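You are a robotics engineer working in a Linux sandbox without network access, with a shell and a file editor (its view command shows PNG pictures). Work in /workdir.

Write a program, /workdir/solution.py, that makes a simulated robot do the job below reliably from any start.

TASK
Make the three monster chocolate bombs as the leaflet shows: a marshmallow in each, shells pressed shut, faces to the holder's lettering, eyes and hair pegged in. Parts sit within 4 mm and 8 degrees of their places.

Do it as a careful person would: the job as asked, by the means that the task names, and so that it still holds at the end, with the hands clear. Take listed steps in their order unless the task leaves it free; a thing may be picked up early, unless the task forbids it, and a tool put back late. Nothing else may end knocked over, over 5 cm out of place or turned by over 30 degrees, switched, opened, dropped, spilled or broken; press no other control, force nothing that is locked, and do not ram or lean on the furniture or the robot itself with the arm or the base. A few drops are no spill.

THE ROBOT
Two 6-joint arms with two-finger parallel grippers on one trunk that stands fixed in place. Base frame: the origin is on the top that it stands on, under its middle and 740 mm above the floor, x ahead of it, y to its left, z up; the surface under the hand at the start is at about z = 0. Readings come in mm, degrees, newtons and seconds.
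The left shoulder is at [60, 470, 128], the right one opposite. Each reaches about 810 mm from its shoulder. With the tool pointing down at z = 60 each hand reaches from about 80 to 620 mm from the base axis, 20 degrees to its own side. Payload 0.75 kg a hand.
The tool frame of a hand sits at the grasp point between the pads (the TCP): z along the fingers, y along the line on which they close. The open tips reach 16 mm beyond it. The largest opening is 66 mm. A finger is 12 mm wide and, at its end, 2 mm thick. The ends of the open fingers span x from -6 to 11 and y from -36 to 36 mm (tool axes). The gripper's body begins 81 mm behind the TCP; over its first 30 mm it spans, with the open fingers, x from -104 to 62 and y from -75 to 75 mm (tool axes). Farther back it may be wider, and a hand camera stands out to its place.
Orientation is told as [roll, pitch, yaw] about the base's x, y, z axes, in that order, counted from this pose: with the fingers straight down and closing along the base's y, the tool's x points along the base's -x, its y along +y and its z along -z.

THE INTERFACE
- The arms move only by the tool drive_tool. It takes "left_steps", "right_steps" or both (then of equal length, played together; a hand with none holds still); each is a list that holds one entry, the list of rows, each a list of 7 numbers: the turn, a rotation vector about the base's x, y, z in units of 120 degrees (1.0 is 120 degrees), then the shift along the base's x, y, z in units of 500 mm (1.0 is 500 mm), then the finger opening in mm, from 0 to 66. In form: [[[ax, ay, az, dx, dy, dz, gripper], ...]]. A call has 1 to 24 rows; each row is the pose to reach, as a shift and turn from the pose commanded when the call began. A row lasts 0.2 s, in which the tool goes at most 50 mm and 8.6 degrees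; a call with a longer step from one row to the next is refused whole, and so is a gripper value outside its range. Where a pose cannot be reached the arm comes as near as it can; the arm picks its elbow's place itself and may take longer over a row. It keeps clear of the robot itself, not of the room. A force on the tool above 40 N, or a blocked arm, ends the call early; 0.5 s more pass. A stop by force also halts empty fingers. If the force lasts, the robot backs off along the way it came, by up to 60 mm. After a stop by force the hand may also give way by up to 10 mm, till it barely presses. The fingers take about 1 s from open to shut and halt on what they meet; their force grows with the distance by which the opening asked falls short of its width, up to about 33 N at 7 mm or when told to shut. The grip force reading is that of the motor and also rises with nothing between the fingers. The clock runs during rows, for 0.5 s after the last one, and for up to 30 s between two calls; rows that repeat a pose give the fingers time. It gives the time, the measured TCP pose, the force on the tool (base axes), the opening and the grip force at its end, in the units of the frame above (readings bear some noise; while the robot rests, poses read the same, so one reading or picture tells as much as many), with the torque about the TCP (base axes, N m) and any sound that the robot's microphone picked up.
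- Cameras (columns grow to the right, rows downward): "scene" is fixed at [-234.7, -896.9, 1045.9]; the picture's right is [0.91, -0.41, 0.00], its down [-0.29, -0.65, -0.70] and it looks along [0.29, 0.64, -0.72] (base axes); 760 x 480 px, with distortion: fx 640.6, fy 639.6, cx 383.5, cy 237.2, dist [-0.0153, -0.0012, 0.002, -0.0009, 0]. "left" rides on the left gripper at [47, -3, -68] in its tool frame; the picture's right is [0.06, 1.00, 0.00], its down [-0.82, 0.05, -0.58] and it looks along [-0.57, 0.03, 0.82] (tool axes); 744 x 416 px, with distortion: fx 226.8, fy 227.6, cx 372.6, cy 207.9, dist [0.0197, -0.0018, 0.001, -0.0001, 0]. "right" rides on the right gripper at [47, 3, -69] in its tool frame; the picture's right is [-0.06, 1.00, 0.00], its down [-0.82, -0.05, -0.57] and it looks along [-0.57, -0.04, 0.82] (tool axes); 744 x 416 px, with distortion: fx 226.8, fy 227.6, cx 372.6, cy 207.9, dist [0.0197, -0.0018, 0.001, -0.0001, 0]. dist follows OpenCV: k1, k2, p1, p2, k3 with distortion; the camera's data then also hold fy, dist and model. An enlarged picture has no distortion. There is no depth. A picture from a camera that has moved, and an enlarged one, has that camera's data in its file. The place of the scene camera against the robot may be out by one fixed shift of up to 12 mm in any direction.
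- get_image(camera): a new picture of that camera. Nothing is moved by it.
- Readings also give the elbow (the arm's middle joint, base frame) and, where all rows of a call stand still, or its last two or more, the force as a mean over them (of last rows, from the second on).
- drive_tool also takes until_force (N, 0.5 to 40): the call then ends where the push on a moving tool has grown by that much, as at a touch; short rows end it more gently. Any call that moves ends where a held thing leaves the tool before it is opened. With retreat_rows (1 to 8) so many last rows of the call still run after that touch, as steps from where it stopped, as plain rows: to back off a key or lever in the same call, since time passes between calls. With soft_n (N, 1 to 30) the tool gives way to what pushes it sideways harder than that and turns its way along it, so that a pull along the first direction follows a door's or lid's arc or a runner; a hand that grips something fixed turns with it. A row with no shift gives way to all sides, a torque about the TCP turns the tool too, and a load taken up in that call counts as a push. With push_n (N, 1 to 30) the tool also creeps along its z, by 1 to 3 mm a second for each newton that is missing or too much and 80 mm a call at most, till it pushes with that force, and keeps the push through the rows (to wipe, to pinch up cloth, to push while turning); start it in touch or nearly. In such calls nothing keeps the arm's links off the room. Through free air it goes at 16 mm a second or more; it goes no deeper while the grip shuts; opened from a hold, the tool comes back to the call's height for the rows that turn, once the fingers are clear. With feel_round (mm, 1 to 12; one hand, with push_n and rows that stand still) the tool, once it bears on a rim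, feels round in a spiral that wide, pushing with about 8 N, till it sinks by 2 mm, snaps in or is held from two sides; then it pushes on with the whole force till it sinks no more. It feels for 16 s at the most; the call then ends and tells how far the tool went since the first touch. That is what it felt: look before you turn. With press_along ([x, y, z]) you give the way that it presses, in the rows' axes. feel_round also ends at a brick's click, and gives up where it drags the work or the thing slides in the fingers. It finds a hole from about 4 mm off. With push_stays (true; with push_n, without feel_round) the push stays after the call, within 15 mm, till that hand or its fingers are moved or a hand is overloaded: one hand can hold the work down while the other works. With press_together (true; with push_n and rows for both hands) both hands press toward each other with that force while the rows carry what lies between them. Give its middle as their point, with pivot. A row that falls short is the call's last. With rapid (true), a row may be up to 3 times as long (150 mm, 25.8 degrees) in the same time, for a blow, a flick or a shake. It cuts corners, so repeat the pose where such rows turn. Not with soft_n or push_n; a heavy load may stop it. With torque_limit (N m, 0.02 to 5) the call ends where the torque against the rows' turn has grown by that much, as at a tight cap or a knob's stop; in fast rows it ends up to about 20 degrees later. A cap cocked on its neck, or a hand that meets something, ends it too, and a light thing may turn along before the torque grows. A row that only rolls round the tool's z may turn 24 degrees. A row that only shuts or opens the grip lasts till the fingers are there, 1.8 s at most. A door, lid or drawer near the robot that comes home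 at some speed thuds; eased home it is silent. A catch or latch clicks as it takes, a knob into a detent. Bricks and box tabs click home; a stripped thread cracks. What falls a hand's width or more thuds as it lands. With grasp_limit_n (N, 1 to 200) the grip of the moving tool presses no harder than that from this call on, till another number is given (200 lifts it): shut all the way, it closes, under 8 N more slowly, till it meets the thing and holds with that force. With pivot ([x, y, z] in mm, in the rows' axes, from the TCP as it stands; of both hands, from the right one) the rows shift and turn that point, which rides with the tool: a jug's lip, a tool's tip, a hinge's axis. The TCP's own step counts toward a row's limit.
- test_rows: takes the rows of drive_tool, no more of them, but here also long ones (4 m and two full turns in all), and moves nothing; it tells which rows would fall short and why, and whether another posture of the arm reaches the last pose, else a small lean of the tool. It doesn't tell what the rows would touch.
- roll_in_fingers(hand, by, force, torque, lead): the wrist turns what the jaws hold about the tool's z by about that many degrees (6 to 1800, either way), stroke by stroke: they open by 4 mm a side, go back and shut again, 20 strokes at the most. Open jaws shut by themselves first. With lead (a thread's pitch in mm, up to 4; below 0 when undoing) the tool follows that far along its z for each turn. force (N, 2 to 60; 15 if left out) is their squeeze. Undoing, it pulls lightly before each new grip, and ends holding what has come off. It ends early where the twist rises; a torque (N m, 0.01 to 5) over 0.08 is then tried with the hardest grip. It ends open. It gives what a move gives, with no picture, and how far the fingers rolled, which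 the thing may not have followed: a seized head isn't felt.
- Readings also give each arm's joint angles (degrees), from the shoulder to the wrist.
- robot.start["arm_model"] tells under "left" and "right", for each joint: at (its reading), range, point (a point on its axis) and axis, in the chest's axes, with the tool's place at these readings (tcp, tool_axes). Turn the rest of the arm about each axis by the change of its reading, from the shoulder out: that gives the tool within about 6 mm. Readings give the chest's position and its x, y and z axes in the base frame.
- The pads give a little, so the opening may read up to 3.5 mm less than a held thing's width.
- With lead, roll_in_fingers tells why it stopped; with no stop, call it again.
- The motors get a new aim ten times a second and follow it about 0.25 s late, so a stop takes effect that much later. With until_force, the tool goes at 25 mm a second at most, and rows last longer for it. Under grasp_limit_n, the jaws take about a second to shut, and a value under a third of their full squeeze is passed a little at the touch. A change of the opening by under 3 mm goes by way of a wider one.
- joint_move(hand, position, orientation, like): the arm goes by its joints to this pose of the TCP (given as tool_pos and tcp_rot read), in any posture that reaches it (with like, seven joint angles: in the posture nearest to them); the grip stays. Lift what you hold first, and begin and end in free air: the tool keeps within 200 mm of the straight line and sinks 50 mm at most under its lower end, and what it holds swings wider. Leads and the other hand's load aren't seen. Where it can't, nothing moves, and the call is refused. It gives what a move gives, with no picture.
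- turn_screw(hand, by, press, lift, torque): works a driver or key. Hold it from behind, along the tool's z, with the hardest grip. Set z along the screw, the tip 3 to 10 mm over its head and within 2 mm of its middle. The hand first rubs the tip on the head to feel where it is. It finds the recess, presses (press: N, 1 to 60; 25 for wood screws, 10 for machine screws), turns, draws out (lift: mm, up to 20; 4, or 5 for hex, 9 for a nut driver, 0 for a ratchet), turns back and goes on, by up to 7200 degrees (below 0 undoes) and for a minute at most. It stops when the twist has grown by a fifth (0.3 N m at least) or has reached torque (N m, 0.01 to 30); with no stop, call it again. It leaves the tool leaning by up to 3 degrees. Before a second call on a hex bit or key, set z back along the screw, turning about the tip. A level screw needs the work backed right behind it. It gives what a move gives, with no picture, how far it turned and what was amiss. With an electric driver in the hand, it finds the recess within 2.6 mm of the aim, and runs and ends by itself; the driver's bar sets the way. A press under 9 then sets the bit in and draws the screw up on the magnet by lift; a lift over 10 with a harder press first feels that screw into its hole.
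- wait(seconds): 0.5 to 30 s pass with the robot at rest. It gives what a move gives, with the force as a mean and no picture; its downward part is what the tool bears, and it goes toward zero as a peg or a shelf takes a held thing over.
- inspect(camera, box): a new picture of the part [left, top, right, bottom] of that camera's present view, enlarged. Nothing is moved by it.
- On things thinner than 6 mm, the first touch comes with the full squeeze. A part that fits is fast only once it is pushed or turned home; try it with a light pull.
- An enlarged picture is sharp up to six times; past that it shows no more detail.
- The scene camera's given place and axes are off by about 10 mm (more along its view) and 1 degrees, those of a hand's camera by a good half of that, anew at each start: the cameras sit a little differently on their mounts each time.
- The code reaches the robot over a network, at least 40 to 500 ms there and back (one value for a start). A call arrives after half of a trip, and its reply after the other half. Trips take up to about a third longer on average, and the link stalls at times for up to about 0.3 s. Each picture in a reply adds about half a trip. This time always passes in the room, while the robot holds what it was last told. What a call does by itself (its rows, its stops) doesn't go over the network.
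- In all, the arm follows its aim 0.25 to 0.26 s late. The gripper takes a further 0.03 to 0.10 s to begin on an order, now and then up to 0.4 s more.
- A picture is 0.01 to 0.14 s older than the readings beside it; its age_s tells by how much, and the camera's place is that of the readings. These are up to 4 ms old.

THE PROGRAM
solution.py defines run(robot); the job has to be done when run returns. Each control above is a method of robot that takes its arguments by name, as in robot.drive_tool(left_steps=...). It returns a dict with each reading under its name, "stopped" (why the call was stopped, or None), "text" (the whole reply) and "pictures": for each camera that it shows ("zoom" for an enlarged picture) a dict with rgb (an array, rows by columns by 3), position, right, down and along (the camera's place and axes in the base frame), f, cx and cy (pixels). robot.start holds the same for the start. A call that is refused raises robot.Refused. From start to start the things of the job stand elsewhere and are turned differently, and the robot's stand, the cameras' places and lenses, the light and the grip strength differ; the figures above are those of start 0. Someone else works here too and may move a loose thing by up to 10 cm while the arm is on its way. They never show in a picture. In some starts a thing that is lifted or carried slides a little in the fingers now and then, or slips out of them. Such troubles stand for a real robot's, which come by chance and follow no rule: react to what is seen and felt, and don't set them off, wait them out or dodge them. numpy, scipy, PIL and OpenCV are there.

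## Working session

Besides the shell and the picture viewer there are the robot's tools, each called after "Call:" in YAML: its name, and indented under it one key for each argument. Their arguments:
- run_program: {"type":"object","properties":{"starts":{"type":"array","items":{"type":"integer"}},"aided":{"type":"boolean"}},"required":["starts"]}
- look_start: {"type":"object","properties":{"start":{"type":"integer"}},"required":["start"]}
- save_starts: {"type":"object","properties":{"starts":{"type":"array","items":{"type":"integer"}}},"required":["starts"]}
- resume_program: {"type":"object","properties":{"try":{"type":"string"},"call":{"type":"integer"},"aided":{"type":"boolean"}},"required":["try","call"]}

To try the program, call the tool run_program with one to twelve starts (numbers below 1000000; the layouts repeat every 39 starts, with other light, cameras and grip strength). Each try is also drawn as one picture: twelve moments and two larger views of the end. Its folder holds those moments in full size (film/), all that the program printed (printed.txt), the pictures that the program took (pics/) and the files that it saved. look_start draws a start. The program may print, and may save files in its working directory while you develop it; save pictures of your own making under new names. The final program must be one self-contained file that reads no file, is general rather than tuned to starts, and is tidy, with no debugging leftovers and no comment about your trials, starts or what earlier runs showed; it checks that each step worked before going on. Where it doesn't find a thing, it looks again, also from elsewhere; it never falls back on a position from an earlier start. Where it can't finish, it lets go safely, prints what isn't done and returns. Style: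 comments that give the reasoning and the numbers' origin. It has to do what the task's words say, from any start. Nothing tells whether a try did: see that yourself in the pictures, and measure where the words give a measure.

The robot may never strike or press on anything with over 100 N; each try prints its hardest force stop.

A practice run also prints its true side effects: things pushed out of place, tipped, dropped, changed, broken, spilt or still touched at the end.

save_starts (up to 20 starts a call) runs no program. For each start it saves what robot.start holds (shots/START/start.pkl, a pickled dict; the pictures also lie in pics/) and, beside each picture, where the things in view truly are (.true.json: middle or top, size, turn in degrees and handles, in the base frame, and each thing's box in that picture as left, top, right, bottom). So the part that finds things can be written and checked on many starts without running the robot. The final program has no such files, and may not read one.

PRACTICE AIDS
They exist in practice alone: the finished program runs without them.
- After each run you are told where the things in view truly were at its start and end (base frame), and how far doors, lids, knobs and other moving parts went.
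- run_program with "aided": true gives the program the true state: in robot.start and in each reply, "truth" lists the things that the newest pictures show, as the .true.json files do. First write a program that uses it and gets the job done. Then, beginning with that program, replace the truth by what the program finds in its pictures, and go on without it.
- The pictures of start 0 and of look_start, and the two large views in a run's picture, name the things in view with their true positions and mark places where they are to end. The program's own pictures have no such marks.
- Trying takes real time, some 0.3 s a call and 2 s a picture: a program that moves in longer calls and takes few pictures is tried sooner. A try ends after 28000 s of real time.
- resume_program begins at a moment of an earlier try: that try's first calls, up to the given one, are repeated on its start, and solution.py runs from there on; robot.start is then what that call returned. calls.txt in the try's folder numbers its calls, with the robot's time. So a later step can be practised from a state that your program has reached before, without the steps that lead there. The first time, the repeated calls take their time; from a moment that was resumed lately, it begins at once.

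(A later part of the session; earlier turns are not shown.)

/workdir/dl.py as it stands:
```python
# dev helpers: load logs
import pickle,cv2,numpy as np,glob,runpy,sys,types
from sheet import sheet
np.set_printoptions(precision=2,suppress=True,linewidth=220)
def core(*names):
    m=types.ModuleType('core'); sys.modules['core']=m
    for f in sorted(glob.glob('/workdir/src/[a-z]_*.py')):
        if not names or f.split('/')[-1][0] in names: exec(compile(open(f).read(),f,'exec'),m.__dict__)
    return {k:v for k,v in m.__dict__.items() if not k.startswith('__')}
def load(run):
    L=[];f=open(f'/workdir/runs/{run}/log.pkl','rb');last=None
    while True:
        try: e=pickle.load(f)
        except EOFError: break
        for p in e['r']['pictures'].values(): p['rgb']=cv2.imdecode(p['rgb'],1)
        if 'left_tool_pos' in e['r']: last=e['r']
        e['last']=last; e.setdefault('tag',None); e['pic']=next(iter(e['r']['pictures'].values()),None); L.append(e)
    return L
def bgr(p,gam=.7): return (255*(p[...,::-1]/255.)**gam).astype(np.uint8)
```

```bash
cd /workdir; cat src/h_plan.py src/dev_log.py lv.py
```

```text
# ---------------------------------------------------------------- planning

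# The hand as points in the tool frame, from the given sizes and from pictures of it.
HAND_BODY = np.concatenate([
    grid([-33, 33], np.linspace(-75, 75, 13), [-75]), grid([-33, 33], [-75, 75], [-103]),
    grid([41, 62], np.linspace(-24, 24, 5), [-76]), grid([62], [-24, 0, 24], [-88, -100]),
    grid([-55, -68, -80, -92], np.linspace(-24, 24, 5), [-97]), grid([-104], np.linspace(-24, 24, 5), [-108, -128, -148]),
    lathe((45, -150), (45, -200), (45, -240), count=8)])
# The fingertips reach this far past the axis of a part; the hand waits this far above its work.
OVERSHOOT, HOVER = 3.0, 32.0
# No loose part stands taller than this, wherever someone may have put it.
CRUISE = 62.0
SPINS, LEANS = np.arange(0, 360, 15), np.arange(-180, 180, 7.5)


def finger_points(gap):
    sections = np.array([finger_section(back, gap) for back in (0, 2.5, 5, 8, 12, 17, 23, 30, 39, 50, 62)])
    finger = np.concatenate([sections, (sections[:, :2] + sections[:, 2:]) / 2], 1).reshape(-1, 3)
    return np.r_[finger, finger * [1, -1, 1]]


def grasps(kind, spins):
    """Tool poses in a part's frame that close across its axis, by spin about it and lean to it."""
    spin, lean = grid(spins, LEANS).T
    height = np.interp(abs(lean), [0, 45, 90, 135, 180], kind.grip)
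    return shift(height[:, None] * Z) @ downward(spin, lean) @ shift(OVERSHOOT * Z - TIP)


def strain(arm, q):
    """A cost that grows as a posture nears the joints' limits."""
    leeway = arm.leeway(q)
    return np.where(leeway > 0, (np.maximum(20 - leeway, 0) / 12) ** 2, np.inf)


def working_costs(world, arm, tools, opening, part):
    """How awkward it is to come straight down to each tool pose; infinite where it cannot be done."""
    lean = angle(axis_of(tools), -Z)
    costs = np.where((lean < 56) & (abs(tools[:, 2, 1]) < 0.21), (lean / 40) ** 2, np.inf)
    able = np.isfinite(costs)
    costs[able] += np.maximum(*(strain(arm, arm.solve(shift(up * Z) @ tools[able])) for up in (0, HOVER)))
    for points, rises, least, ample in ((HAND_BODY, [0], 4, 16), (finger_points(opening), [0, 7], 0.3, 3.5)):
        able = np.isfinite(costs)
        room = np.min([world.clearance(apply(tools[able], points) + up * Z, [part]).min(1) for up in rises], 0)
        costs[able] += np.where(room > least, 4 * (np.maximum(ample - room, 0) / (ample - least)) ** 2, np.inf)
    return costs


class Seat:
    """A place for a part, fixed to a slab or another part.

    The part first meets its base entry mm above the seat, and is pushed home with this force.
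    """

    def __init__(self, world, base, offset, entry=0.0, force=0.0):
        self.world, self.base, self.offset, self.entry, self.force = world, base, offset, entry, force

    @property
    def pose(self):
        return (self.base.pose if isinstance(self.base, Part) else self.world.slabs[self.base]) @ self.offset


def level_spins(pose):
    """Spins about a part's axis, beginning with one at which the fingers close on the level."""
    return SPINS + heading(pose[2, :3])


def opening_for(kind, letting_go=False):
    return min(kind.width + (5.5 if letting_go else 10), OPEN)


def resting_places(world, arms, part):
    """Seats where a part can be put down to be taken in another way or by the other hand."""
    kind, mat = part.kind, world.slabs[MAT]
    points = apply(mat, grid(np.arange(-125, 126, 25), np.arange(-350, 351, 25), [0]))
    room = world.clearance(points[:, None] + ring(kind.width / 2 + 14, 14, 12), [part]).min(1)
    points = points[(room > 12) & (world.floor(points) == MAT_TOP) & (world.clearance(points + 14 * Z, [part]) > 12)]
    reaches = np.array([norm((points - place(arm.base))[:, :2]) for arm in arms])
    # Wanted: a place well within each arm's reach, and places that both can reach; all with room around.
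    chosen, roomy = [], world.clearance(points[:, None] + ring(75, 30, 12), [part]).mean(1)
    for wish in (abs(reaches[0] - 380), abs(reaches[1] - 380), abs(reaches[1] - 450), reaches.max(0), reaches.max(0)):
        apart = np.min([norm(points - other) for other in chosen] + [np.full(len(points), 99)], 0)
        chosen.append(points[np.argmin(wish - 9 * roomy + 0.1 * norm(points - part.centre) + 999 * (apart < 60))])
    pegged = kind in (EYES, TUFTS)
    turns = np.arange(0, 360, 45) if pegged or kind in FACES.values() else [0]
    seats = [Seat(world, MAT, inverse(mat) @ lying(kind, point, 90 * pegged, yaw)) for point in chosen for yaw in turns]
    if pegged:
        holes = BOARD_HOLES[world.clearance(apply(world.slabs[BOARD], BOARD_HOLES + 14 * Z), [part]) > 12]
        seats += [Seat(world, BOARD, shift(hole - PEG_LENGTH * Z), PEG_LENGTH, 3) for hole in holes[::2]]
    return seats


Leg = namedtuple('Leg', 'cost part arm grasp seat')


def first_leg(world, arms, part, goal, detours):
    """The first pick and place on the cheapest way to the goal, by way of resting places if allowed.

    A grasp stays the same from pick to place. A round part may turn about its axis meanwhile,
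    so only its lean must suit both ends; a face must also keep its spin.
    """
    kind = part.kind
    faced = kind in FACES.values()

    def table(pose, letting_go):
        tools = pose @ grasps(kind, level_spins(part.pose if faced else pose))
        costs = np.array([working_costs(world, arm, tools, opening_for(kind, letting_go), part) for arm in arms])
        return costs.reshape(len(arms), len(SPINS), len(LEANS))

    def shared(costs):
        return costs if faced else costs.min(1, keepdims=True)

    seats = [goal] + (resting_places(world, arms, part) if detours else [])
    ends = np.array([shared(table(seat.pose, seat is goal)) for seat in seats])
    flat = ends.reshape(len(seats), -1)
    # Every further pick and place costs as much as one rather awkward grasp.
    between = np.array([(flat + row).min(1) for row in flat]) + 4
    onward = np.r_[0, np.full(len(seats) - 1, np.inf)]
    for _ in range(3):
        onward = np.minimum(onward, (between + onward).min(1))
    totals = table(part.pose, False) + ends + onward[:, None, None, None]
    seat, arm, spin, lean = np.unravel_index(totals.argmin(), totals.shape)
    return Leg(totals.min(), part, arms[arm], grasps(kind, level_spins(part.pose))[spin * len(LEANS) + lean], seats[seat])


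def raised(arm, q, height):
    """The posture with the hand so much higher; beyond its reach the shoulder alone lifts it."""
    higher = arm.solve(shift(height * Z) @ arm.forward(q))
    return higher if arm.leeway(higher) > 0 else q - np.eye(6)[1] * height / 9


def home(arm):
    """Folded up on its own side, out of the other arm's way."""
    return arm.solve(shift(place(arm.base) + [230, 0, 92]) @ downward(0))


def way_to(world, arm, goal, gap, load, part):
    """Postures that take the hand, and the load (points in the tool frame), to goal as low as is safe."""
    points = np.r_[HAND_BODY, finger_points(gap), load]
    ends = np.array([arm.joints, goal])
    tools = arm.forward(ends)
    lows = apply(tools, points)[..., 2].min(1)
    far = norm(np.diff(place(tools), axis=0))[0] > 70 or norm(rotation_between(*tools)) > 30
    needed = min(10, 0.7 * world.clearance(apply(tools, points), [part]).min())
    for via in ([], [home(arm)]):
        for height in [0] * (not far) + [CRUISE + up for up in (0, 20, 40, 70, 100)]:
            first, last = (raised(arm, q, max(height - low, 0)) for q, low in zip(ends, lows))
            way = [ends[0], first, *via, last, goal]
            swept = apply(arm.forward(np.concatenate([np.linspace(a, b, 6 + int(abs(a - b).max() / 1.5))
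                                                      for a, b in zip(way, way[1:])])), points)
            if world.clearance(swept, [part]).min() > needed and swept[..., 2].min() > min(*lows, CRUISE) - 8:
                return way[1:]
    raise Trouble('no free way for the ' + arm.hand + ' hand')


def vantage(world, arms, point, slant, earlier=(), distance=200, part=None):
    """An arm and posture whose camera sees a point between its open fingers, slant degrees off the vertical.

    Good ones are close by, have a free line of sight and differ from the earlier views.
    """
    yaw, pitch, extra = grid(np.arange(0, 360, 15), [0, -12, -24, 12], [0, -10, -22]).T
    bearing = slant + extra + pitch
    sight = axis_of(downward(yaw, -(slant + extra)))
    cameras = point - distance * sight
    costs = np.where((bearing > 5) & (bearing < 55), abs(pitch) / 40 - extra / 6, np.inf)
    line = point - sight[:, None] * np.arange(14, 120, 6)[:, None]
    if HOLDER in world.slabs:
        costs += np.maximum(8 - world.clearance(line, [part]).min(1), 0) / 2
    for other in [spot.point for spot in world.spots] + [thing.centre for thing in world.parts]:
        if 9 < norm(other - point) < 70:
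            costs += np.maximum(20 - norm(np.cross(other - point, sight)), 0) / 4
    for view in earlier:
        costs += np.maximum(70 - abs(wrap(yaw - heading(point - place(view.pose)))), 0) / 10
    options = []
    for arm in arms:
        tools = shift(cameras) @ downward(yaw, pitch) @ shift(-place(arm.mount))
        q = arm.solve(tools)
        total = costs + strain(arm, q) + np.nan_to_num(abs(q - arm.joints) @ [3, 1, 1, 1, 1, 0.7]) / 150
        able = np.flatnonzero(np.isfinite(total))
        hand = apply(tools[able], np.r_[HAND_BODY, finger_points(OPEN)])
        safe = (world.clearance(hand).min(1) > 18) & (hand[..., 2].min(1) > CRUISE)
        options += [(total[k], arm, q[k]) for k in able[safe]]
    if not options:
        raise Trouble('no place from which to look at ' + str(point.round()))
    return min(options, key=lambda option: option[0])[1:]


# ================= development only =================
import pickle, time, traceback, functools
np.set_printoptions(precision=2, suppress=True, linewidth=220)
class Tap:
    def __init__(s, robot):
        s.robot = robot; s.start = robot.start; s.Refused = robot.Refused; s.f = open('log.pkl', 'wb'); s.notes = open('notes.txt', 'w')
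        s.n = 0; s.clock = robot.start.get('clock', 0); s.t0 = time.time(); s.job = None; s.heard = []
    def say(s, *a): print(f'[{s.n} {s.clock:.0f}s]', *a, file=s.notes, flush=True)
    def dump(s, **k): pickle.dump(dict(k, n=s.n), s.f); s.f.flush()
    def __getattr__(s, name):
        def call(**k):
            r = getattr(s.robot, name)(**k); s.n += 1; s.clock = r.get('clock', s.clock)
            if r.get('stopped'): s.say('STOPPED', r['stopped'][:200])
            more = [l for l in r.get('text', '').split('\n') if l and name == 'drive_tool' and not l.startswith(('left_', 'right_', 'chest', 'clock', 'left joints', 'right joints', 'stops so', 'truth', 'stopped'))]
            if more: s.say('TEXT', [m[:200] for m in more])
            return r
        return call
def desc(T): return f'{place(T).round(1)} tilt {angle(axis_of(T), Z):.1f}@{heading(axis_of(T)):.0f} yaw {heading(T[:3, 0]):.0f}'
def spy(owner, name, after=None, before=None):
    old = owner[name] if isinstance(owner, dict) else getattr(owner, name, None)
    if old is None: return
    def new(*a, **k):
        b = before(*a, **k) if before else None
        r = old(*a, **k)
        if after: after(r, b, *a, **k)
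        return r
    owner.__setitem__(name, new) if isinstance(owner, dict) else setattr(owner, name, new)
def state(job):
    W = job.world
    return dict(slabs={k: W.slabs.get(globals()[k]) for k in ('HOLDER', 'MAT', 'BOARD', 'LEAFLET')}, parts=[(p.kind.name, p.pose, p.fixed) for p in W.parts],
                arms=[(a.zero_error, a.base, a.mount, a.told_mount, a.finger_mount, a.aim, a.bias, a.opening) for a in job.arms], held=job.held and (W.parts.index(job.held), job.held.hold))
real_run = run
def run(robot):
    rb = Tap(robot); say = rb.say; G = globals()
    def on_look(v, b, job, arm, points=None):
        v.n = rb.n; rb.dump(what='view', hand=arm.hand, jpg=cv2.imencode('.jpg', v.rgb[..., ::-1], [1, 93, cv2.IMWRITE_JPEG_SAMPLING_FACTOR, cv2.IMWRITE_JPEG_SAMPLING_FACTOR_444])[1], f=v.f, centre=v.centre, read=v.read, gap=v.gap, zoom=points is not None, state=state(job))
    spy(Job, 'look', on_look)
    def on_drive(r, b, arm, postures, opening=None, pace=1.0, push=None, **k):
        rb.dump(what='drive', hand=arm.hand, before=b, goal=postures[-1] - arm.zero_error, aim=arm.aim, read=arm.read, sag=arm.sag(arm.read), pace=pace, push=push, force=arm.force, bias=arm.bias, ok=r)
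        if push is not None: say('   push', (push[1][2]).round(1), 'miss', arm.miss(arm.forward(postures[-1])), 'tip z', apply(arm.pose, [TIP])[0, 2].round(1), 'F', arm.force.round(1), 'gap', arm.gap)
    spy(Arm, 'drive', on_drive, lambda arm, *a, **k: (arm.read, arm.aim))
    spy(Arm, 'descend', lambda r, b, arm, T, *a, **k: say('   descend', rb.n - b, 'miss', arm.miss(T), 'rot', norm(rotation_between(arm.pose, T)).round(1), 'F', arm.force.round(1)), lambda *a, **k: rb.n)
    spy(Arm, 'grip', lambda r, b, arm, o, **k: say('   grip', o, arm.gap))
    spy(G, 'find_mount', lambda r, b, arm, v: say('mount', arm.hand, round(r, 2), place(arm.mount) - place(arm.told_mount)))
    spy(Job, 'calibrate', lambda r, b, job: say('calibrated', [a.zero_error for a in job.arms], *[desc(T) for T in job.world.slabs.values()]))
    spy(G, 'find_spots', lambda r, b, *a, **k: say('spots', *[f'{s.family}{s.point[:2].astype(int)}{s.strength:.2f}' for s in r]))
    def on_id(r, b, family, point, views, *a):
        say(' id', family, point.round(), len(views), *[f'{k.name}/{angle(axis_of(T), Z):.0f}:{s:.2f}' for s, k, T in r[:3]]); rb.dump(what='identify', family=family, point=point, views=[v.n for v in views], result=[(s, k.name, T) for s, k, T in r])
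    spy(G, 'identify', on_id)
    spy(Job, 'examine', lambda r, b, job, spot: say('  ->', r and r.kind.name, r and r.centre.round(1), r and desc(r.pose).split('] ')[1]))
    def on_fit(r, b, shape, T, views, *a, **k): rb.fit = r[1]; rb.last = (shape, r[0], views)
    spy(G, 'fit', on_fit)
    def mark(what, kind, T0, T, view): rb.dump(what=what, kind=kind, prior=T0, pose=T, view=view.n, score=rb.fit)
    def on_follow(r, b, part, view, *a, **k): say('   follow', r, round(rb.fit, 2), 'moved', twist_between(b, part.pose), desc(part.pose)); mark('follow', part.kind.name, b, part.pose, view)
    spy(G, 'follow', on_follow, lambda part, *a, **k: part.pose)
    def on_hold(r, b, part, view): say('   hold', round(rb.fit, 2), 'moved', twist_between(b, part.hold)); mark('hold', part.kind.name, view.tool @ b, view.tool @ part.hold, view)
    spy(G, 'check_hold', on_hold, lambda part, *a: part.hold)
    def on_seat(r, b, seat, view):
        say('   seat', round(r, 2), 'moved', twist_between(b, seat.pose), desc(seat.pose))
        if isinstance(seat.base, Part): mark('seat', seat.base.kind.name, b @ inverse(seat.offset), seat.base.pose, view)
    spy(G, 'check_seat', on_seat, lambda seat, *a: seat.pose)
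    def on_plan(leg, b, job, kind, goal):
        T = leg.part.pose @ leg.grasp
        say('PLAN', kind.name, leg.part.centre.round(), f'tilt {angle(axis_of(leg.part.pose), Z):.0f} cost {leg.cost:.1f}', leg.arm.hand, f'lean {angle(axis_of(T), -Z):.0f}', 'to goal' if leg.seat is goal else 'via', desc(leg.seat.pose), f'{time.process_time() - b:.1f}s')
    spy(Job, 'plan', on_plan, lambda *a: time.process_time())
    spy(Job, 'recover', None, lambda job, t: say('TROUBLE', *t.args))
    try:
        real_run(rb)
    except Exception:
        say('CRASH', traceback.format_exc()[-1500:]); print('CRASH', traceback.format_exc()[-300:])
    say('END', f'{time.time() - rb.t0:.0f}s real, {time.process_time():.0f}s cpu')
# log viewer: python3 lv.py RUN n1 n2 ...   (overlays of the fits made on the views numbered so)
from dl import *
globals().update(core())
KN={k.name:k for k in KINDS}
def events(run):
    f=open(glob.glob(f'/workdir/runs/{run}*/log.pkl')[0] if not run[-1].isdigit() else f'/workdir/runs/{run}/log.pkl','rb'); E=[]
    while True:
        try: E.append(pickle.load(f))
        except Exception: return E
def mkarm(hand,st):
    a=Arm.__new__(Arm); Chain.__init__(a,hand); a.hand=hand; a.told=Chain(hand)
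    a.zero_error,a.base,a.mount,a.told_mount,a.finger_mount,a.aim,a.bias,a.opening=st['arms'][hand=='right'][:8]; return a
def mkview(e,arm=None):
    v=View.__new__(View); v.rgb=cv2.imdecode(e['jpg'],1)[...,::-1].copy(); v.f,v.centre,v.read,v.gap,v.n=e['f'],e['centre'],e['read'],e['gap'],e['n']
    v.filled=np.pad(np.ones(np.subtract(v.rgb.shape[:2],4),np.uint8),2)
    if not e['zoom']:
        K=np.array([[v.f,0,v.centre[0]],[0,v.f,v.centre[1]],[0,0,1]]); v.filled=cv2.erode(np.uint8(v.rgb.max(2)>3),np.ones((5,5)))*v.filled
    v.arm=arm or mkarm(e['hand'],e['state']); v.channels={}; v.locate(); v.zoom=e['zoom']; v.state=e['state']; return v
def mkworld(st):
    W=World(); W.slabs={globals()[k]:T for k,T in st['slabs'].items() if T is not None}
    for n,T,fx in st['parts']: W.parts.append(Part(KN[n],T)); W.parts[-1].fixed=fx
    return W
def overlay(v,items,gam=.7,mask=True):
    im=bgr(v.rgb,gam).copy()
    if mask: im[v.clear==0,0]=np.minimum(im[v.clear==0,0].astype(int)+30,255)
    for sh,T in items:
        for e in sh.edges(v,T,.8):
            for p,w in zip(v.project(apply(T,e.points)),e.weights/np.maximum(e.worth,1e-3)*(abs(e.misfit(T))<.3)): cv2.circle(im,tuple((p*16).astype(int)),22,(0,255,0) if w>.5 else (0,0,255),-1,cv2.LINE_AA,4)
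    return im
def show(run,ns,out='v/s1.png',cols=3,scale=.7):
    E=events(run); ims=[]; lab=[]
    for e in E:
        if e['what']=='view' and e['n'] in ns:
            it=[(KN[x['kind']].shape,x['pose']) for x in E if x.get('view')==e['n']]+[(KN[x['result'][0][1]].shape,x['result'][0][2]) for x in E if x['what']=='identify' and x['views'][-1]==e['n'] and x['result']]
            ims.append(overlay(mkview(e),it)); lab.append(e['n'])
    sheet(ims,out,cols,scale,lab)
if __name__=='__main__': show(sys.argv[1],list(map(int,sys.argv[2:])))
```

```bash
cd /workdir; cat src/i_job.py
```

```text
# ---------------------------------------------------------------- the job

# Survey poses of each arm: bearing from straight ahead toward the middle, reach, height, pitch, spin.
# Together they show all the table that the arms can reach, from well above everything on it.
SURVEY = [(70, 490, 200, 0, 0), (80, 350, 215, 5, 0), (75, 210, 215, 10, 0), (15, 210, 215, 10, 0),
          (40, 320, 215, 0, 0), (5, 370, 215, 0, 0), (38, 450, 200, -8, 0), (50, 380, 180, -30, -30)]
# Views of the holder from unlike postures tell the joints' errors apart: spin, pitch.
HOLDER_VIEWS = [(0, 0), (-85, -5), (85, 5), (0, -30), (40, 20), (-150, 20)]
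WANTED = {kind: {EYES: 6, TUFTS: 3, MARSHMALLOWS: 3}.get(kind, 1) for kind in KINDS}


class Job:
    def __init__(self, robot):
        self.robot, self.world = robot, World()
        self.arms = [Arm(robot, 'left'), Arm(robot, 'right')]
        self.held = None

    # ------------------------------------------------------------ looking

    def look(self, arm, points=None):
        """A new view from this hand; with points, enlarged to just hold them."""
        if points is None:
            return View(self.robot.get_image(camera=arm.hand)['pictures'][arm.hand], arm)
        lens = self.robot.start['pictures'][arm.hand]
        size = np.array(lens['rgb'].shape[1::-1])
        local = apply(inverse(arm.pose @ arm.mount), points)
        pixels = local[:, :2] / np.maximum(local[:, 2:], 10) * lens['f'] + [lens['cx'], lens['cy']]
        half = size / 2 * np.clip((np.ptp(pixels, axis=0) / size).max(), 1 / 6, 1)
        middle = np.clip((pixels.min(0) + pixels.max(0)) / 2, half, size - half)
        frame = [int(round(edge)) for edge in (*(middle - half), *(middle + half))]
        return View(self.robot.inspect(camera=arm.hand, box=frame)['pictures']['zoom'], arm)

    def look_at_fingers(self, arm):
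        views = []
        for opening in (16, OPEN):
            arm.grip(opening)
            views.append(self.look(arm, grid([-22, 30], [-62, 62], [12])))
        return views

    def scan(self, arm):
        """Wide views of this arm's side of the table."""
        self.park(self.other(arm))
        views = []
        for bearing, reach, height, pitch, spin in SURVEY:
            above = place(arm.base) * [1, 1, 0] + reach * turn(Z, arm.side * bearing)[:3, 0] + height * Z
            goal = arm.solve(shift(above) @ downward(arm.side * (bearing + spin), pitch))
            if HOLDER in self.world.slabs and LEAFLET in self.world.slabs:
                self.travel(arm, goal, OPEN)
            else:
                arm.drive([goal], OPEN)
            views.append(self.look(arm))
            yield views[-1]

    def circle_holder(self, arm, centre):
        self.park(self.other(arm))
        outward, views = unit((centre - place(arm.base)) * [1, 1, 0]), []
        for spin, pitch in HOLDER_VIEWS:
            turned = downward(heading(outward) + arm.side * spin, pitch)
            camera = turned @ arm.mount
            # 210 mm off, with the holder in the upper part of the picture, clear of the fingers.
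            above = centre - 210 * unit(axis_of(camera) - 0.35 * camera[:3, 1]) - place(camera)
            postures = arm.solve(shift(above - np.arange(30, 200, 20)[:, None] * outward) @ turned)
            for q in postures[arm.leeway(postures) > 0][:1]:
                arm.drive([raised(arm, arm.joints, 30), raised(arm, q, 30), q])
                views.append(self.look(arm))
        return views

    def calibrate(self):
        """Find the cameras' mounts, the arms' errors and the slabs. Returns the wide views taken."""
        views, slabs = [], self.world.slabs
        for arm in self.arms:
            fingers, agreement = [], 0
            for view in self.scan(arm):
                views.append(view)
                # The dark fingers show best against the pale table; go on till they match well.
                if agreement < 0.6 and view.sees(view.at_height(view.centre[None], 0)).all():
                    fingers = fingers[-2:] + self.look_at_fingers(arm)
                    agreement = find_mount(arm, fingers) * (len(fingers) > 2)
        for view in views:
            view.locate()
        poses = flat_poses(shift([300, 0, MAT_TOP + HOLDER.size[2]]), [np.arange(-150, 151, 12), np.arange(-264, 265, 12)],
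                           np.arange(0, 180, 7.5))
        holder = poses[np.argmax(sum(np.maximum(holder_score(view, poses), 0) ** 2 for view in views))]
        for arm in self.arms[::-1]:
            views += self.circle_holder(arm, place(holder))
        matches = [(HOLDER, edges) for edges in (match_holder(view, holder) for view in views) if edges]
        if any(sum(edges.view.arm is arm for _, edges in matches) < 3 for arm in self.arms):
            raise Trouble('the holder is not to be found')
        slabs[HOLDER] = holder
        for reach in (20, 6, 2):
            adjust(self.arms, slabs, matches, reach)
        tighten(self.arms, slabs, views, (3, 2))
        few, fine = views[::2], [np.arange(-10, 11, 2.5)] * 2
        mat, _ = search(MAT, shift([300, 0, MAT_TOP]), few, [np.arange(-90, 91, 10)] * 2, np.arange(-12, 13, 2), 8)
        slabs[MAT], _ = search(MAT, mat, few, fine, np.arange(-2, 2.1, 0.5), 2.5)
        board, _ = search(BOARD, slabs[MAT] @ shift(BOARD.size[2] * Z), few,
                          [np.arange(-120, 121, 10), np.arange(-340, 341, 10)], np.arange(-90, 90, 10), 8)
        slabs[BOARD], _ = search(BOARD, board, few, fine, grid([0, 90], np.arange(-9, 10, 3)).sum(1), 2.5)
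        tighten(self.arms, slabs, views, (6, 4, 2.5, 1.5))
        slabs[LEAFLET], _ = search(LEAFLET, slabs[MAT] @ shift([MAT.size[0] / 2, 0, -6]) @ LEAFLET_LEAN, few,
                                   [np.arange(0, 81, 4), np.arange(-100, 101, 4)], [-3, 0, 3], 4)
        slabs[HOLDER] = lettering_forward(slabs[HOLDER], views)
        return views

    def examine(self, spot):
        """Look closely at a spot and return the part that is there, if any."""
        shell, views = spot.family in COLOURS, []
        frame = spot.point + grid(*[np.array([-1, 1]) * (32 if shell else 17)] * 3)
        for _ in range(3):
            # Only a slanting view shows which way up a tuft is; a face shows best from above.
            arm, posture = vantage(self.world, self.arms, spot.point, 25 if shell else 54, views)
            self.travel(arm, posture, OPEN)
            views.append(self.look(arm, frame))
            results = identify(spot.family, spot.point, views, self.world, 15 if shell else 10.5)
            score, kind, pose = results[0]
            rivals = [other for other, sort, T in results if sort is not kind or angle(axis_of(T), axis_of(pose)) > 20]
            good = score > kind.usual - 0.2
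            if good and score > max(rivals + [0]) + 0.15 / len(views) and (score > kind.usual - 0.08 or len(views) > 1):
                break
            if score < kind.usual - 0.35 and len(views) > 1:
                break
        part = Part(kind, pose, views)
        twice = any(norm(part.centre - other.centre) < 0.3 * (kind.width + other.kind.width) for other in self.world.parts)
        return part if good and not twice else None

    def lacking(self, family):
        return sum(WANTED[kind] - sum(part.kind is kind for part in self.world.parts) for kind in KINDS if kind.family == family)

    def take_stock(self, views):
        """Examine the spots that these wide views show, till no part is lacking or no spot is left."""
        world, tried = self.world, []
        while True:
            spots = [spot for spot in find_spots(views, world)
                     if all(spot.family != old.family or norm(spot.point - old.point) > 7 for old in tried)]
            world.spots = [spot for k, spot in enumerate(spots)
                           if sum(other.family == spot.family for other in spots[:k]) < self.lacking(spot.family)]
            if not world.spots:
                return
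            while world.spots:
                hands = np.array([place(arm.pose) for arm in self.arms if not self.parked(arm)] or [np.zeros(3)])
                world.spots.sort(key=lambda spot: -norm(hands - spot.point).min())
                tried.append(world.spots.pop())
                part = self.examine(tried[-1])
                if part:
                    world.parts.append(part)

    def search_near(self, point):
        """Look for lacking parts round a point, from several sides."""
        views = []
        for _ in range(3):
            arm, posture = vantage(self.world, self.arms, point, 20, views, 270)
            self.travel(arm, posture, OPEN)
            views.append(self.look(arm))
        self.take_stock(views)

    # ------------------------------------------------------------ moving

    def other(self, arm):
        return self.arms[1 - self.arms.index(arm)]

    def parked(self, arm):
        return abs(arm.joints - home(arm)).max() < 8

    def park(self, arm):
        if self.parked(arm):
            return
        if LEAFLET in self.world.slabs:
            arm.drive(way_to(self.world, arm, home(arm), arm.gap, np.zeros((0, 3)), None))
        else:
            arm.drive([home(arm)])

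    def travel(self, arm, goal, opening=None, part=None):
        """Take a hand to a posture, the other one being out of the way. part is no obstacle."""
        self.park(self.other(arm))
        load = apply(self.held.hold, self.held.kind.bounds) if self.held else np.zeros((0, 3))
        way = way_to(self.world, arm, goal, max(arm.gap, opening or 0), load, part)
        if not arm.drive(way, opening, 0.7 if self.held else 1.0):
            raise Trouble('the move was stopped')

    def rise(self, arm, height=HOVER):
        """Go straight up, slowly at first, while the fingers are still beside something."""
        start = arm.joints
        return arm.drive([raised(arm, start, height * share) for share in (0.3, 0.6, 1)], pace=0.3)

    # ------------------------------------------------------------ picking and placing

    def pick(self, leg):
        """Take a part as planned, having looked once more where it is."""
        part, arm, kind = leg.part, leg.arm, leg.part.kind
        self.travel(arm, arm.solve(shift(HOVER * Z) @ part.pose @ leg.grasp), opening_for(kind), part)
        view = self.look(arm, apply(part.pose, kind.bounds * 1.35))
        tool = part.pose @ leg.grasp
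        if not follow(part, view, self.world):
            self.world.parts.remove(part)
            raise Trouble('the ' + kind.name + ' is no longer where it was', part.centre)
        tool = part.pose @ leg.grasp
        arm.descend(tool, 1.0)
        arm.grip(0, grasp_limit_n=kind.force)
        part.hold = inverse(arm.pose) @ part.pose
        part.hold[1, 3] -= apply(part.hold, [kind.middle])[0, 1]
        if not -5.5 < arm.gap - kind.width < 2:
            arm.grip(opening_for(kind))
            self.rise(arm)
            self.world.parts.remove(part)
            raise Trouble('the fingers did not close on the ' + kind.name + ' as they should', part.centre)
        self.held = part
        if not self.rise(arm):
            raise Trouble('the ' + kind.name + ' did not come along', part.centre)

    def tool_for(self, arm, seat):
        """The best tool pose that puts the held part on its seat."""
        part = self.held
        spins = [0] if part.kind in FACES.values() else np.arange(0, 360, 7.5)
        poses = seat.pose @ turn(Z, spins + heading(seat.pose[2, :3]) * (len(spins) > 1) - heading(part.hold[1, :3]) * (len(spins) > 1) + 90 * (len(spins) > 1))
        tools = poses @ inverse(part.hold)
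        costs = working_costs(self.world, arm, tools, opening_for(part.kind, True), part)
        costs += norm(rotation_between(arm.pose, tools)) / 100
        if not np.isfinite(costs.min()):
            raise Trouble('the ' + part.kind.name + ' cannot be put in place as it is held')
        return tools[costs.argmin()]

    def stand_off(self, arm, tool, seat):
        """A posture above a tool pose and drawn back, so that the camera sees past the held part."""
        back = unit(tool[:3, 0] * [1, 1, 0]) * (self.held.kind.width / 2 + 8)
        tools = shift((HOVER + seat.entry - 6) * Z - np.array([1, 0.5, 0])[:, None] * back) @ tool
        postures = arm.solve(tools)
        points = np.r_[HAND_BODY, finger_points(arm.gap), apply(self.held.hold, self.held.kind.bounds)]
        able = (arm.leeway(postures) > 0) & (self.world.clearance(apply(tools, points), [self.held]).min(1) > 5)
        return postures[np.argmax(able) if able.any() else -1]

    def put(self, arm, seat):
        """Set the held part on a seat, having looked how it is held and where the seat is."""
        part, kind = self.held, self.held.kind
        posture = self.stand_off(arm, self.tool_for(arm, seat), seat)
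        self.travel(arm, posture, part=part)
        base = seat.base.kind.bounds if isinstance(seat.base, Part) else None
        around = apply(seat.base.pose, base) if base is not None else apply(seat.pose, kind.bounds * 1.5)
        view = self.look(arm, np.r_[apply(arm.pose @ part.hold, kind.bounds * 1.2), around])
        check_hold(part, view)
        view.hide(apply(view.tool @ part.hold, kind.shape.points), 1)
        check_seat(seat, view)
        tool = self.tool_for(arm, seat)
        arm.descend(shift((seat.entry + 2) * Z) @ tool, 0.5)
        point = apply(tool, [TIP])[0]
        if seat.entry > 2:
            arm.drive([arm.posture_for(shift(seat.entry / 2 * Z) @ tool, [0, 5])], pace=0.08, push=(point, 0 * Z))
        for share in (0, 0.5, 1) if seat.force > 3 else (1,):
            arm.drive([arm.posture_for(tool, [0, 5])], pace=0.08, push=(point, -share * seat.force * Z), rest=3)
        part.pose = arm.pose @ part.hold
        arm.drive([arm.joints], pace=0.2, push=(point, 0 * Z))
        arm.grip(opening_for(kind, True))
        self.held, part.views = None, []
        self.rise(arm)
        view = self.look(arm, np.r_[apply(part.pose, kind.bounds * 1.35), around])
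        if not follow(part, view, self.world):
            self.world.parts.remove(part)
            raise Trouble('the ' + kind.name + ' did not stay where it was put', part.centre)

    def plan(self, kind, goal):
        """The cheapest first leg for any loose part of this kind; detours only where they pay."""
        parts = [part for part in self.world.parts if part.kind is kind and not part.fixed]
        if not parts:
            raise Trouble('no ' + kind.name + ' is to be found')
        leg = min((first_leg(self.world, self.arms, part, goal, False) for part in parts), key=lambda leg: leg.cost)
        for part in sorted(parts, key=lambda part: part is not leg.part):
            if leg.cost > (7 if part is leg.part else 99):
                leg = first_leg(self.world, self.arms, part, goal, True)
        if not np.isfinite(leg.cost):
            raise Trouble('no way to take the ' + kind.name + ' to its place')
        return leg

    def deliver(self, kind, goal):
        """Bring a part of this kind to its seat, by as many legs and attempts as it takes."""
        for _ in range(8):
            try:
                leg = self.plan(kind, goal)
                self.pick(leg)
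                self.put(leg.arm, leg.seat)
                if leg.seat is goal:
                    leg.part.fixed = True
                    return leg.part
            except Trouble as trouble:
                self.recover(trouble)
        raise Trouble('the ' + kind.name + ' could not be put in place')

    def recover(self, trouble):
        if self.held or len(trouble.args) < 2:
            raise trouble
        self.search_near(trouble.args[1])

    def build(self):
        world = self.world
        self.take_stock(self.calibrate())
        bowls = [self.deliver(BOWLS[colour], Seat(world, HOLDER, shift(case + 0.5 * Z), 2, 3)) for colour, case in zip(COLOURS, CASES)]
        for bowl in bowls:
            self.deliver(MARSHMALLOWS, Seat(world, bowl, shift(6 * Z), 2, 3))
        faces = []
        for colour, bowl in zip(COLOURS, bowls):
            # A face's mouth goes toward the lettering, which is on the holder's -y side.
            bowl.pose = shift(place(bowl.pose)) @ turn(Z, heading(world.slabs[HOLDER][:3, 0]) - 90)
            faces.append(self.deliver(FACES[colour], Seat(world, bowl, shift(BOWL_HEIGHT * Z), LIP, 20)))
        for kind, sockets in ((EYES, SOCKETS[:2]), (TUFTS, SOCKETS[2:])):
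            for face in faces:
                for socket in sockets:
                    self.deliver(kind, Seat(world, face, shift(socket - PEG_LENGTH * Z), PEG_LENGTH, 16))


def run(robot):
    job = Job(robot)
    job.build()
    for arm in job.arms:
        job.park(arm)
```

View /workdir/start0/pics/000_scene.png

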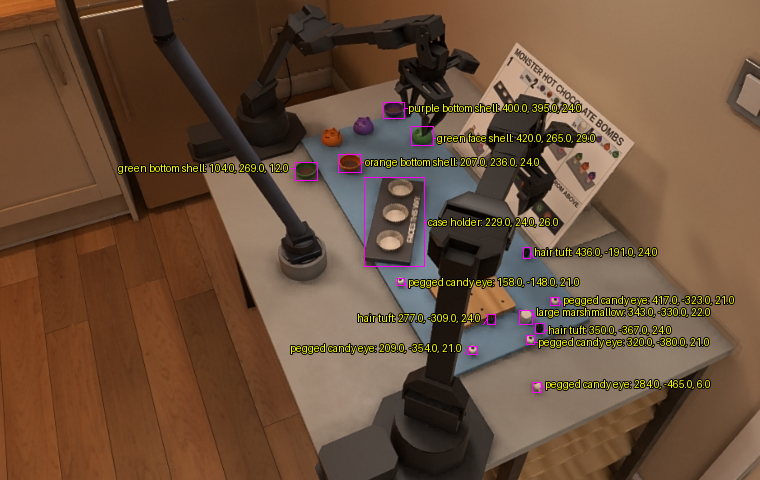

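```bash
cd /workdir; cat dl.py; cat sheet.py; ls v | head -50; ls runs/014_start4 runs/014_start9; cat runs/014_start4/notes.txt | cut -c1-250
```

```text
# dev helpers: load logs
import pickle,cv2,numpy as np,glob,runpy,sys,types
from sheet import sheet
np.set_printoptions(precision=2,suppress=True,linewidth=220)
def core(*names):
    m=types.ModuleType('core'); sys.modules['core']=m
    for f in sorted(glob.glob('/workdir/src/[a-z]_*.py')):
        if not names or f.split('/')[-1][0] in names: exec(compile(open(f).read(),f,'exec'),m.__dict__)
    return {k:v for k,v in m.__dict__.items() if not k.startswith('__')}
def load(run):
    L=[];f=open(f'/workdir/runs/{run}/log.pkl','rb');last=None
    while True:
        try: e=pickle.load(f)
        except EOFError: break
        for p in e['r']['pictures'].values(): p['rgb']=cv2.imdecode(p['rgb'],1)
        if 'left_tool_pos' in e['r']: last=e['r']
        e['last']=last; e.setdefault('tag',None); e['pic']=next(iter(e['r']['pictures'].values()),None); L.append(e)
    return L
def bgr(p,gam=.7): return (255*(p[...,::-1]/255.)**gam).astype(np.uint8)
import sys,cv2,numpy as np
def sheet(paths,out,cols=2,scale=1.0,labels=None):
    ims=[]
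    for i,p in enumerate(paths):
        im=cv2.imread(p) if isinstance(p,str) else p
        im=cv2.resize(im,None,fx=scale,fy=scale,interpolation=cv2.INTER_AREA if scale<1 else cv2.INTER_CUBIC)
        lab=labels[i] if labels else (p[-30:] if isinstance(p,str) else str(i))
        cv2.putText(im,str(lab),(4,14),0,0.45,(0,255,255),1)
        ims.append(im)
    h=max(i.shape[0] for i in ims);w=max(i.shape[1] for i in ims)
    rows=(len(ims)+cols-1)//cols
    S=np.zeros((rows*h,cols*w,3),np.uint8)
    for i,im in enumerate(ims):
        S[i//cols*h:i//cols*h+im.shape[0],i%cols*w:i%cols*w+im.shape[1]]=im
    cv2.imwrite(out,S)
if __name__=='__main__':
    sheet(sys.argv[4:],sys.argv[1],int(sys.argv[2]),float(sys.argv[3]))
fr_007_start36_left.npy
fr_007_start36_right.npy
fr_007_start5_left.npy
fr_007_start5_right.npy
s1.png
s2.png
s3.png
runs/014_start4:
calls.txt
film
film.png
log.pkl
notes.txt
pics
printed.txt
solution.py

runs/014_start9:
calls.txt
film
film.png
log.pkl
notes.txt
pics
printed.txt
solution.py
[4 8s]    grip 16 15.6
[6 11s]    grip 66.0 65.6
[7 11s] mount left 0.9 [-4.49  4.    2.91]
[10 15s]    grip 16 15.8
[12 18s]    grip 66.0 65.8
[13 18s] mount left 0.81 [-4.65  3.6   2.82]
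[29 41s]    grip 16 15.9
[31 43s]    grip 66.0 66.1
[32 43s] mount right 0.86 [-7.32 -2.36  2.52]
[35 47s]    grip 16 16.3
[37 49s]    grip 66.0 65.3
[38 49s] mount right 0.78 [-7.09 -3.5   2.74]
[79 128s] CRASH Traceback (most recent call last):
  File "solution.py", line 1618, in run
    real_run(rb)
    ~~~~~~~~^^^^
  File "solution.py", line 1546, in run
    job.build()
    ~~~~~~~~~^^
  File "solution.py", line 1529, in build
    self.take_stock(self.calibrate())
                    ~~~~~~~~~~~~~~^^
  File "solution.py", line 1574, in new
    r = old(*a, **k)
  File "solution.py", line 1324, in calibrate
    raise Trouble('the holder is not to be found')
<run_path>.Trouble: the holder is not to be found

[79 128s] END 96s real, 4s cpu
```

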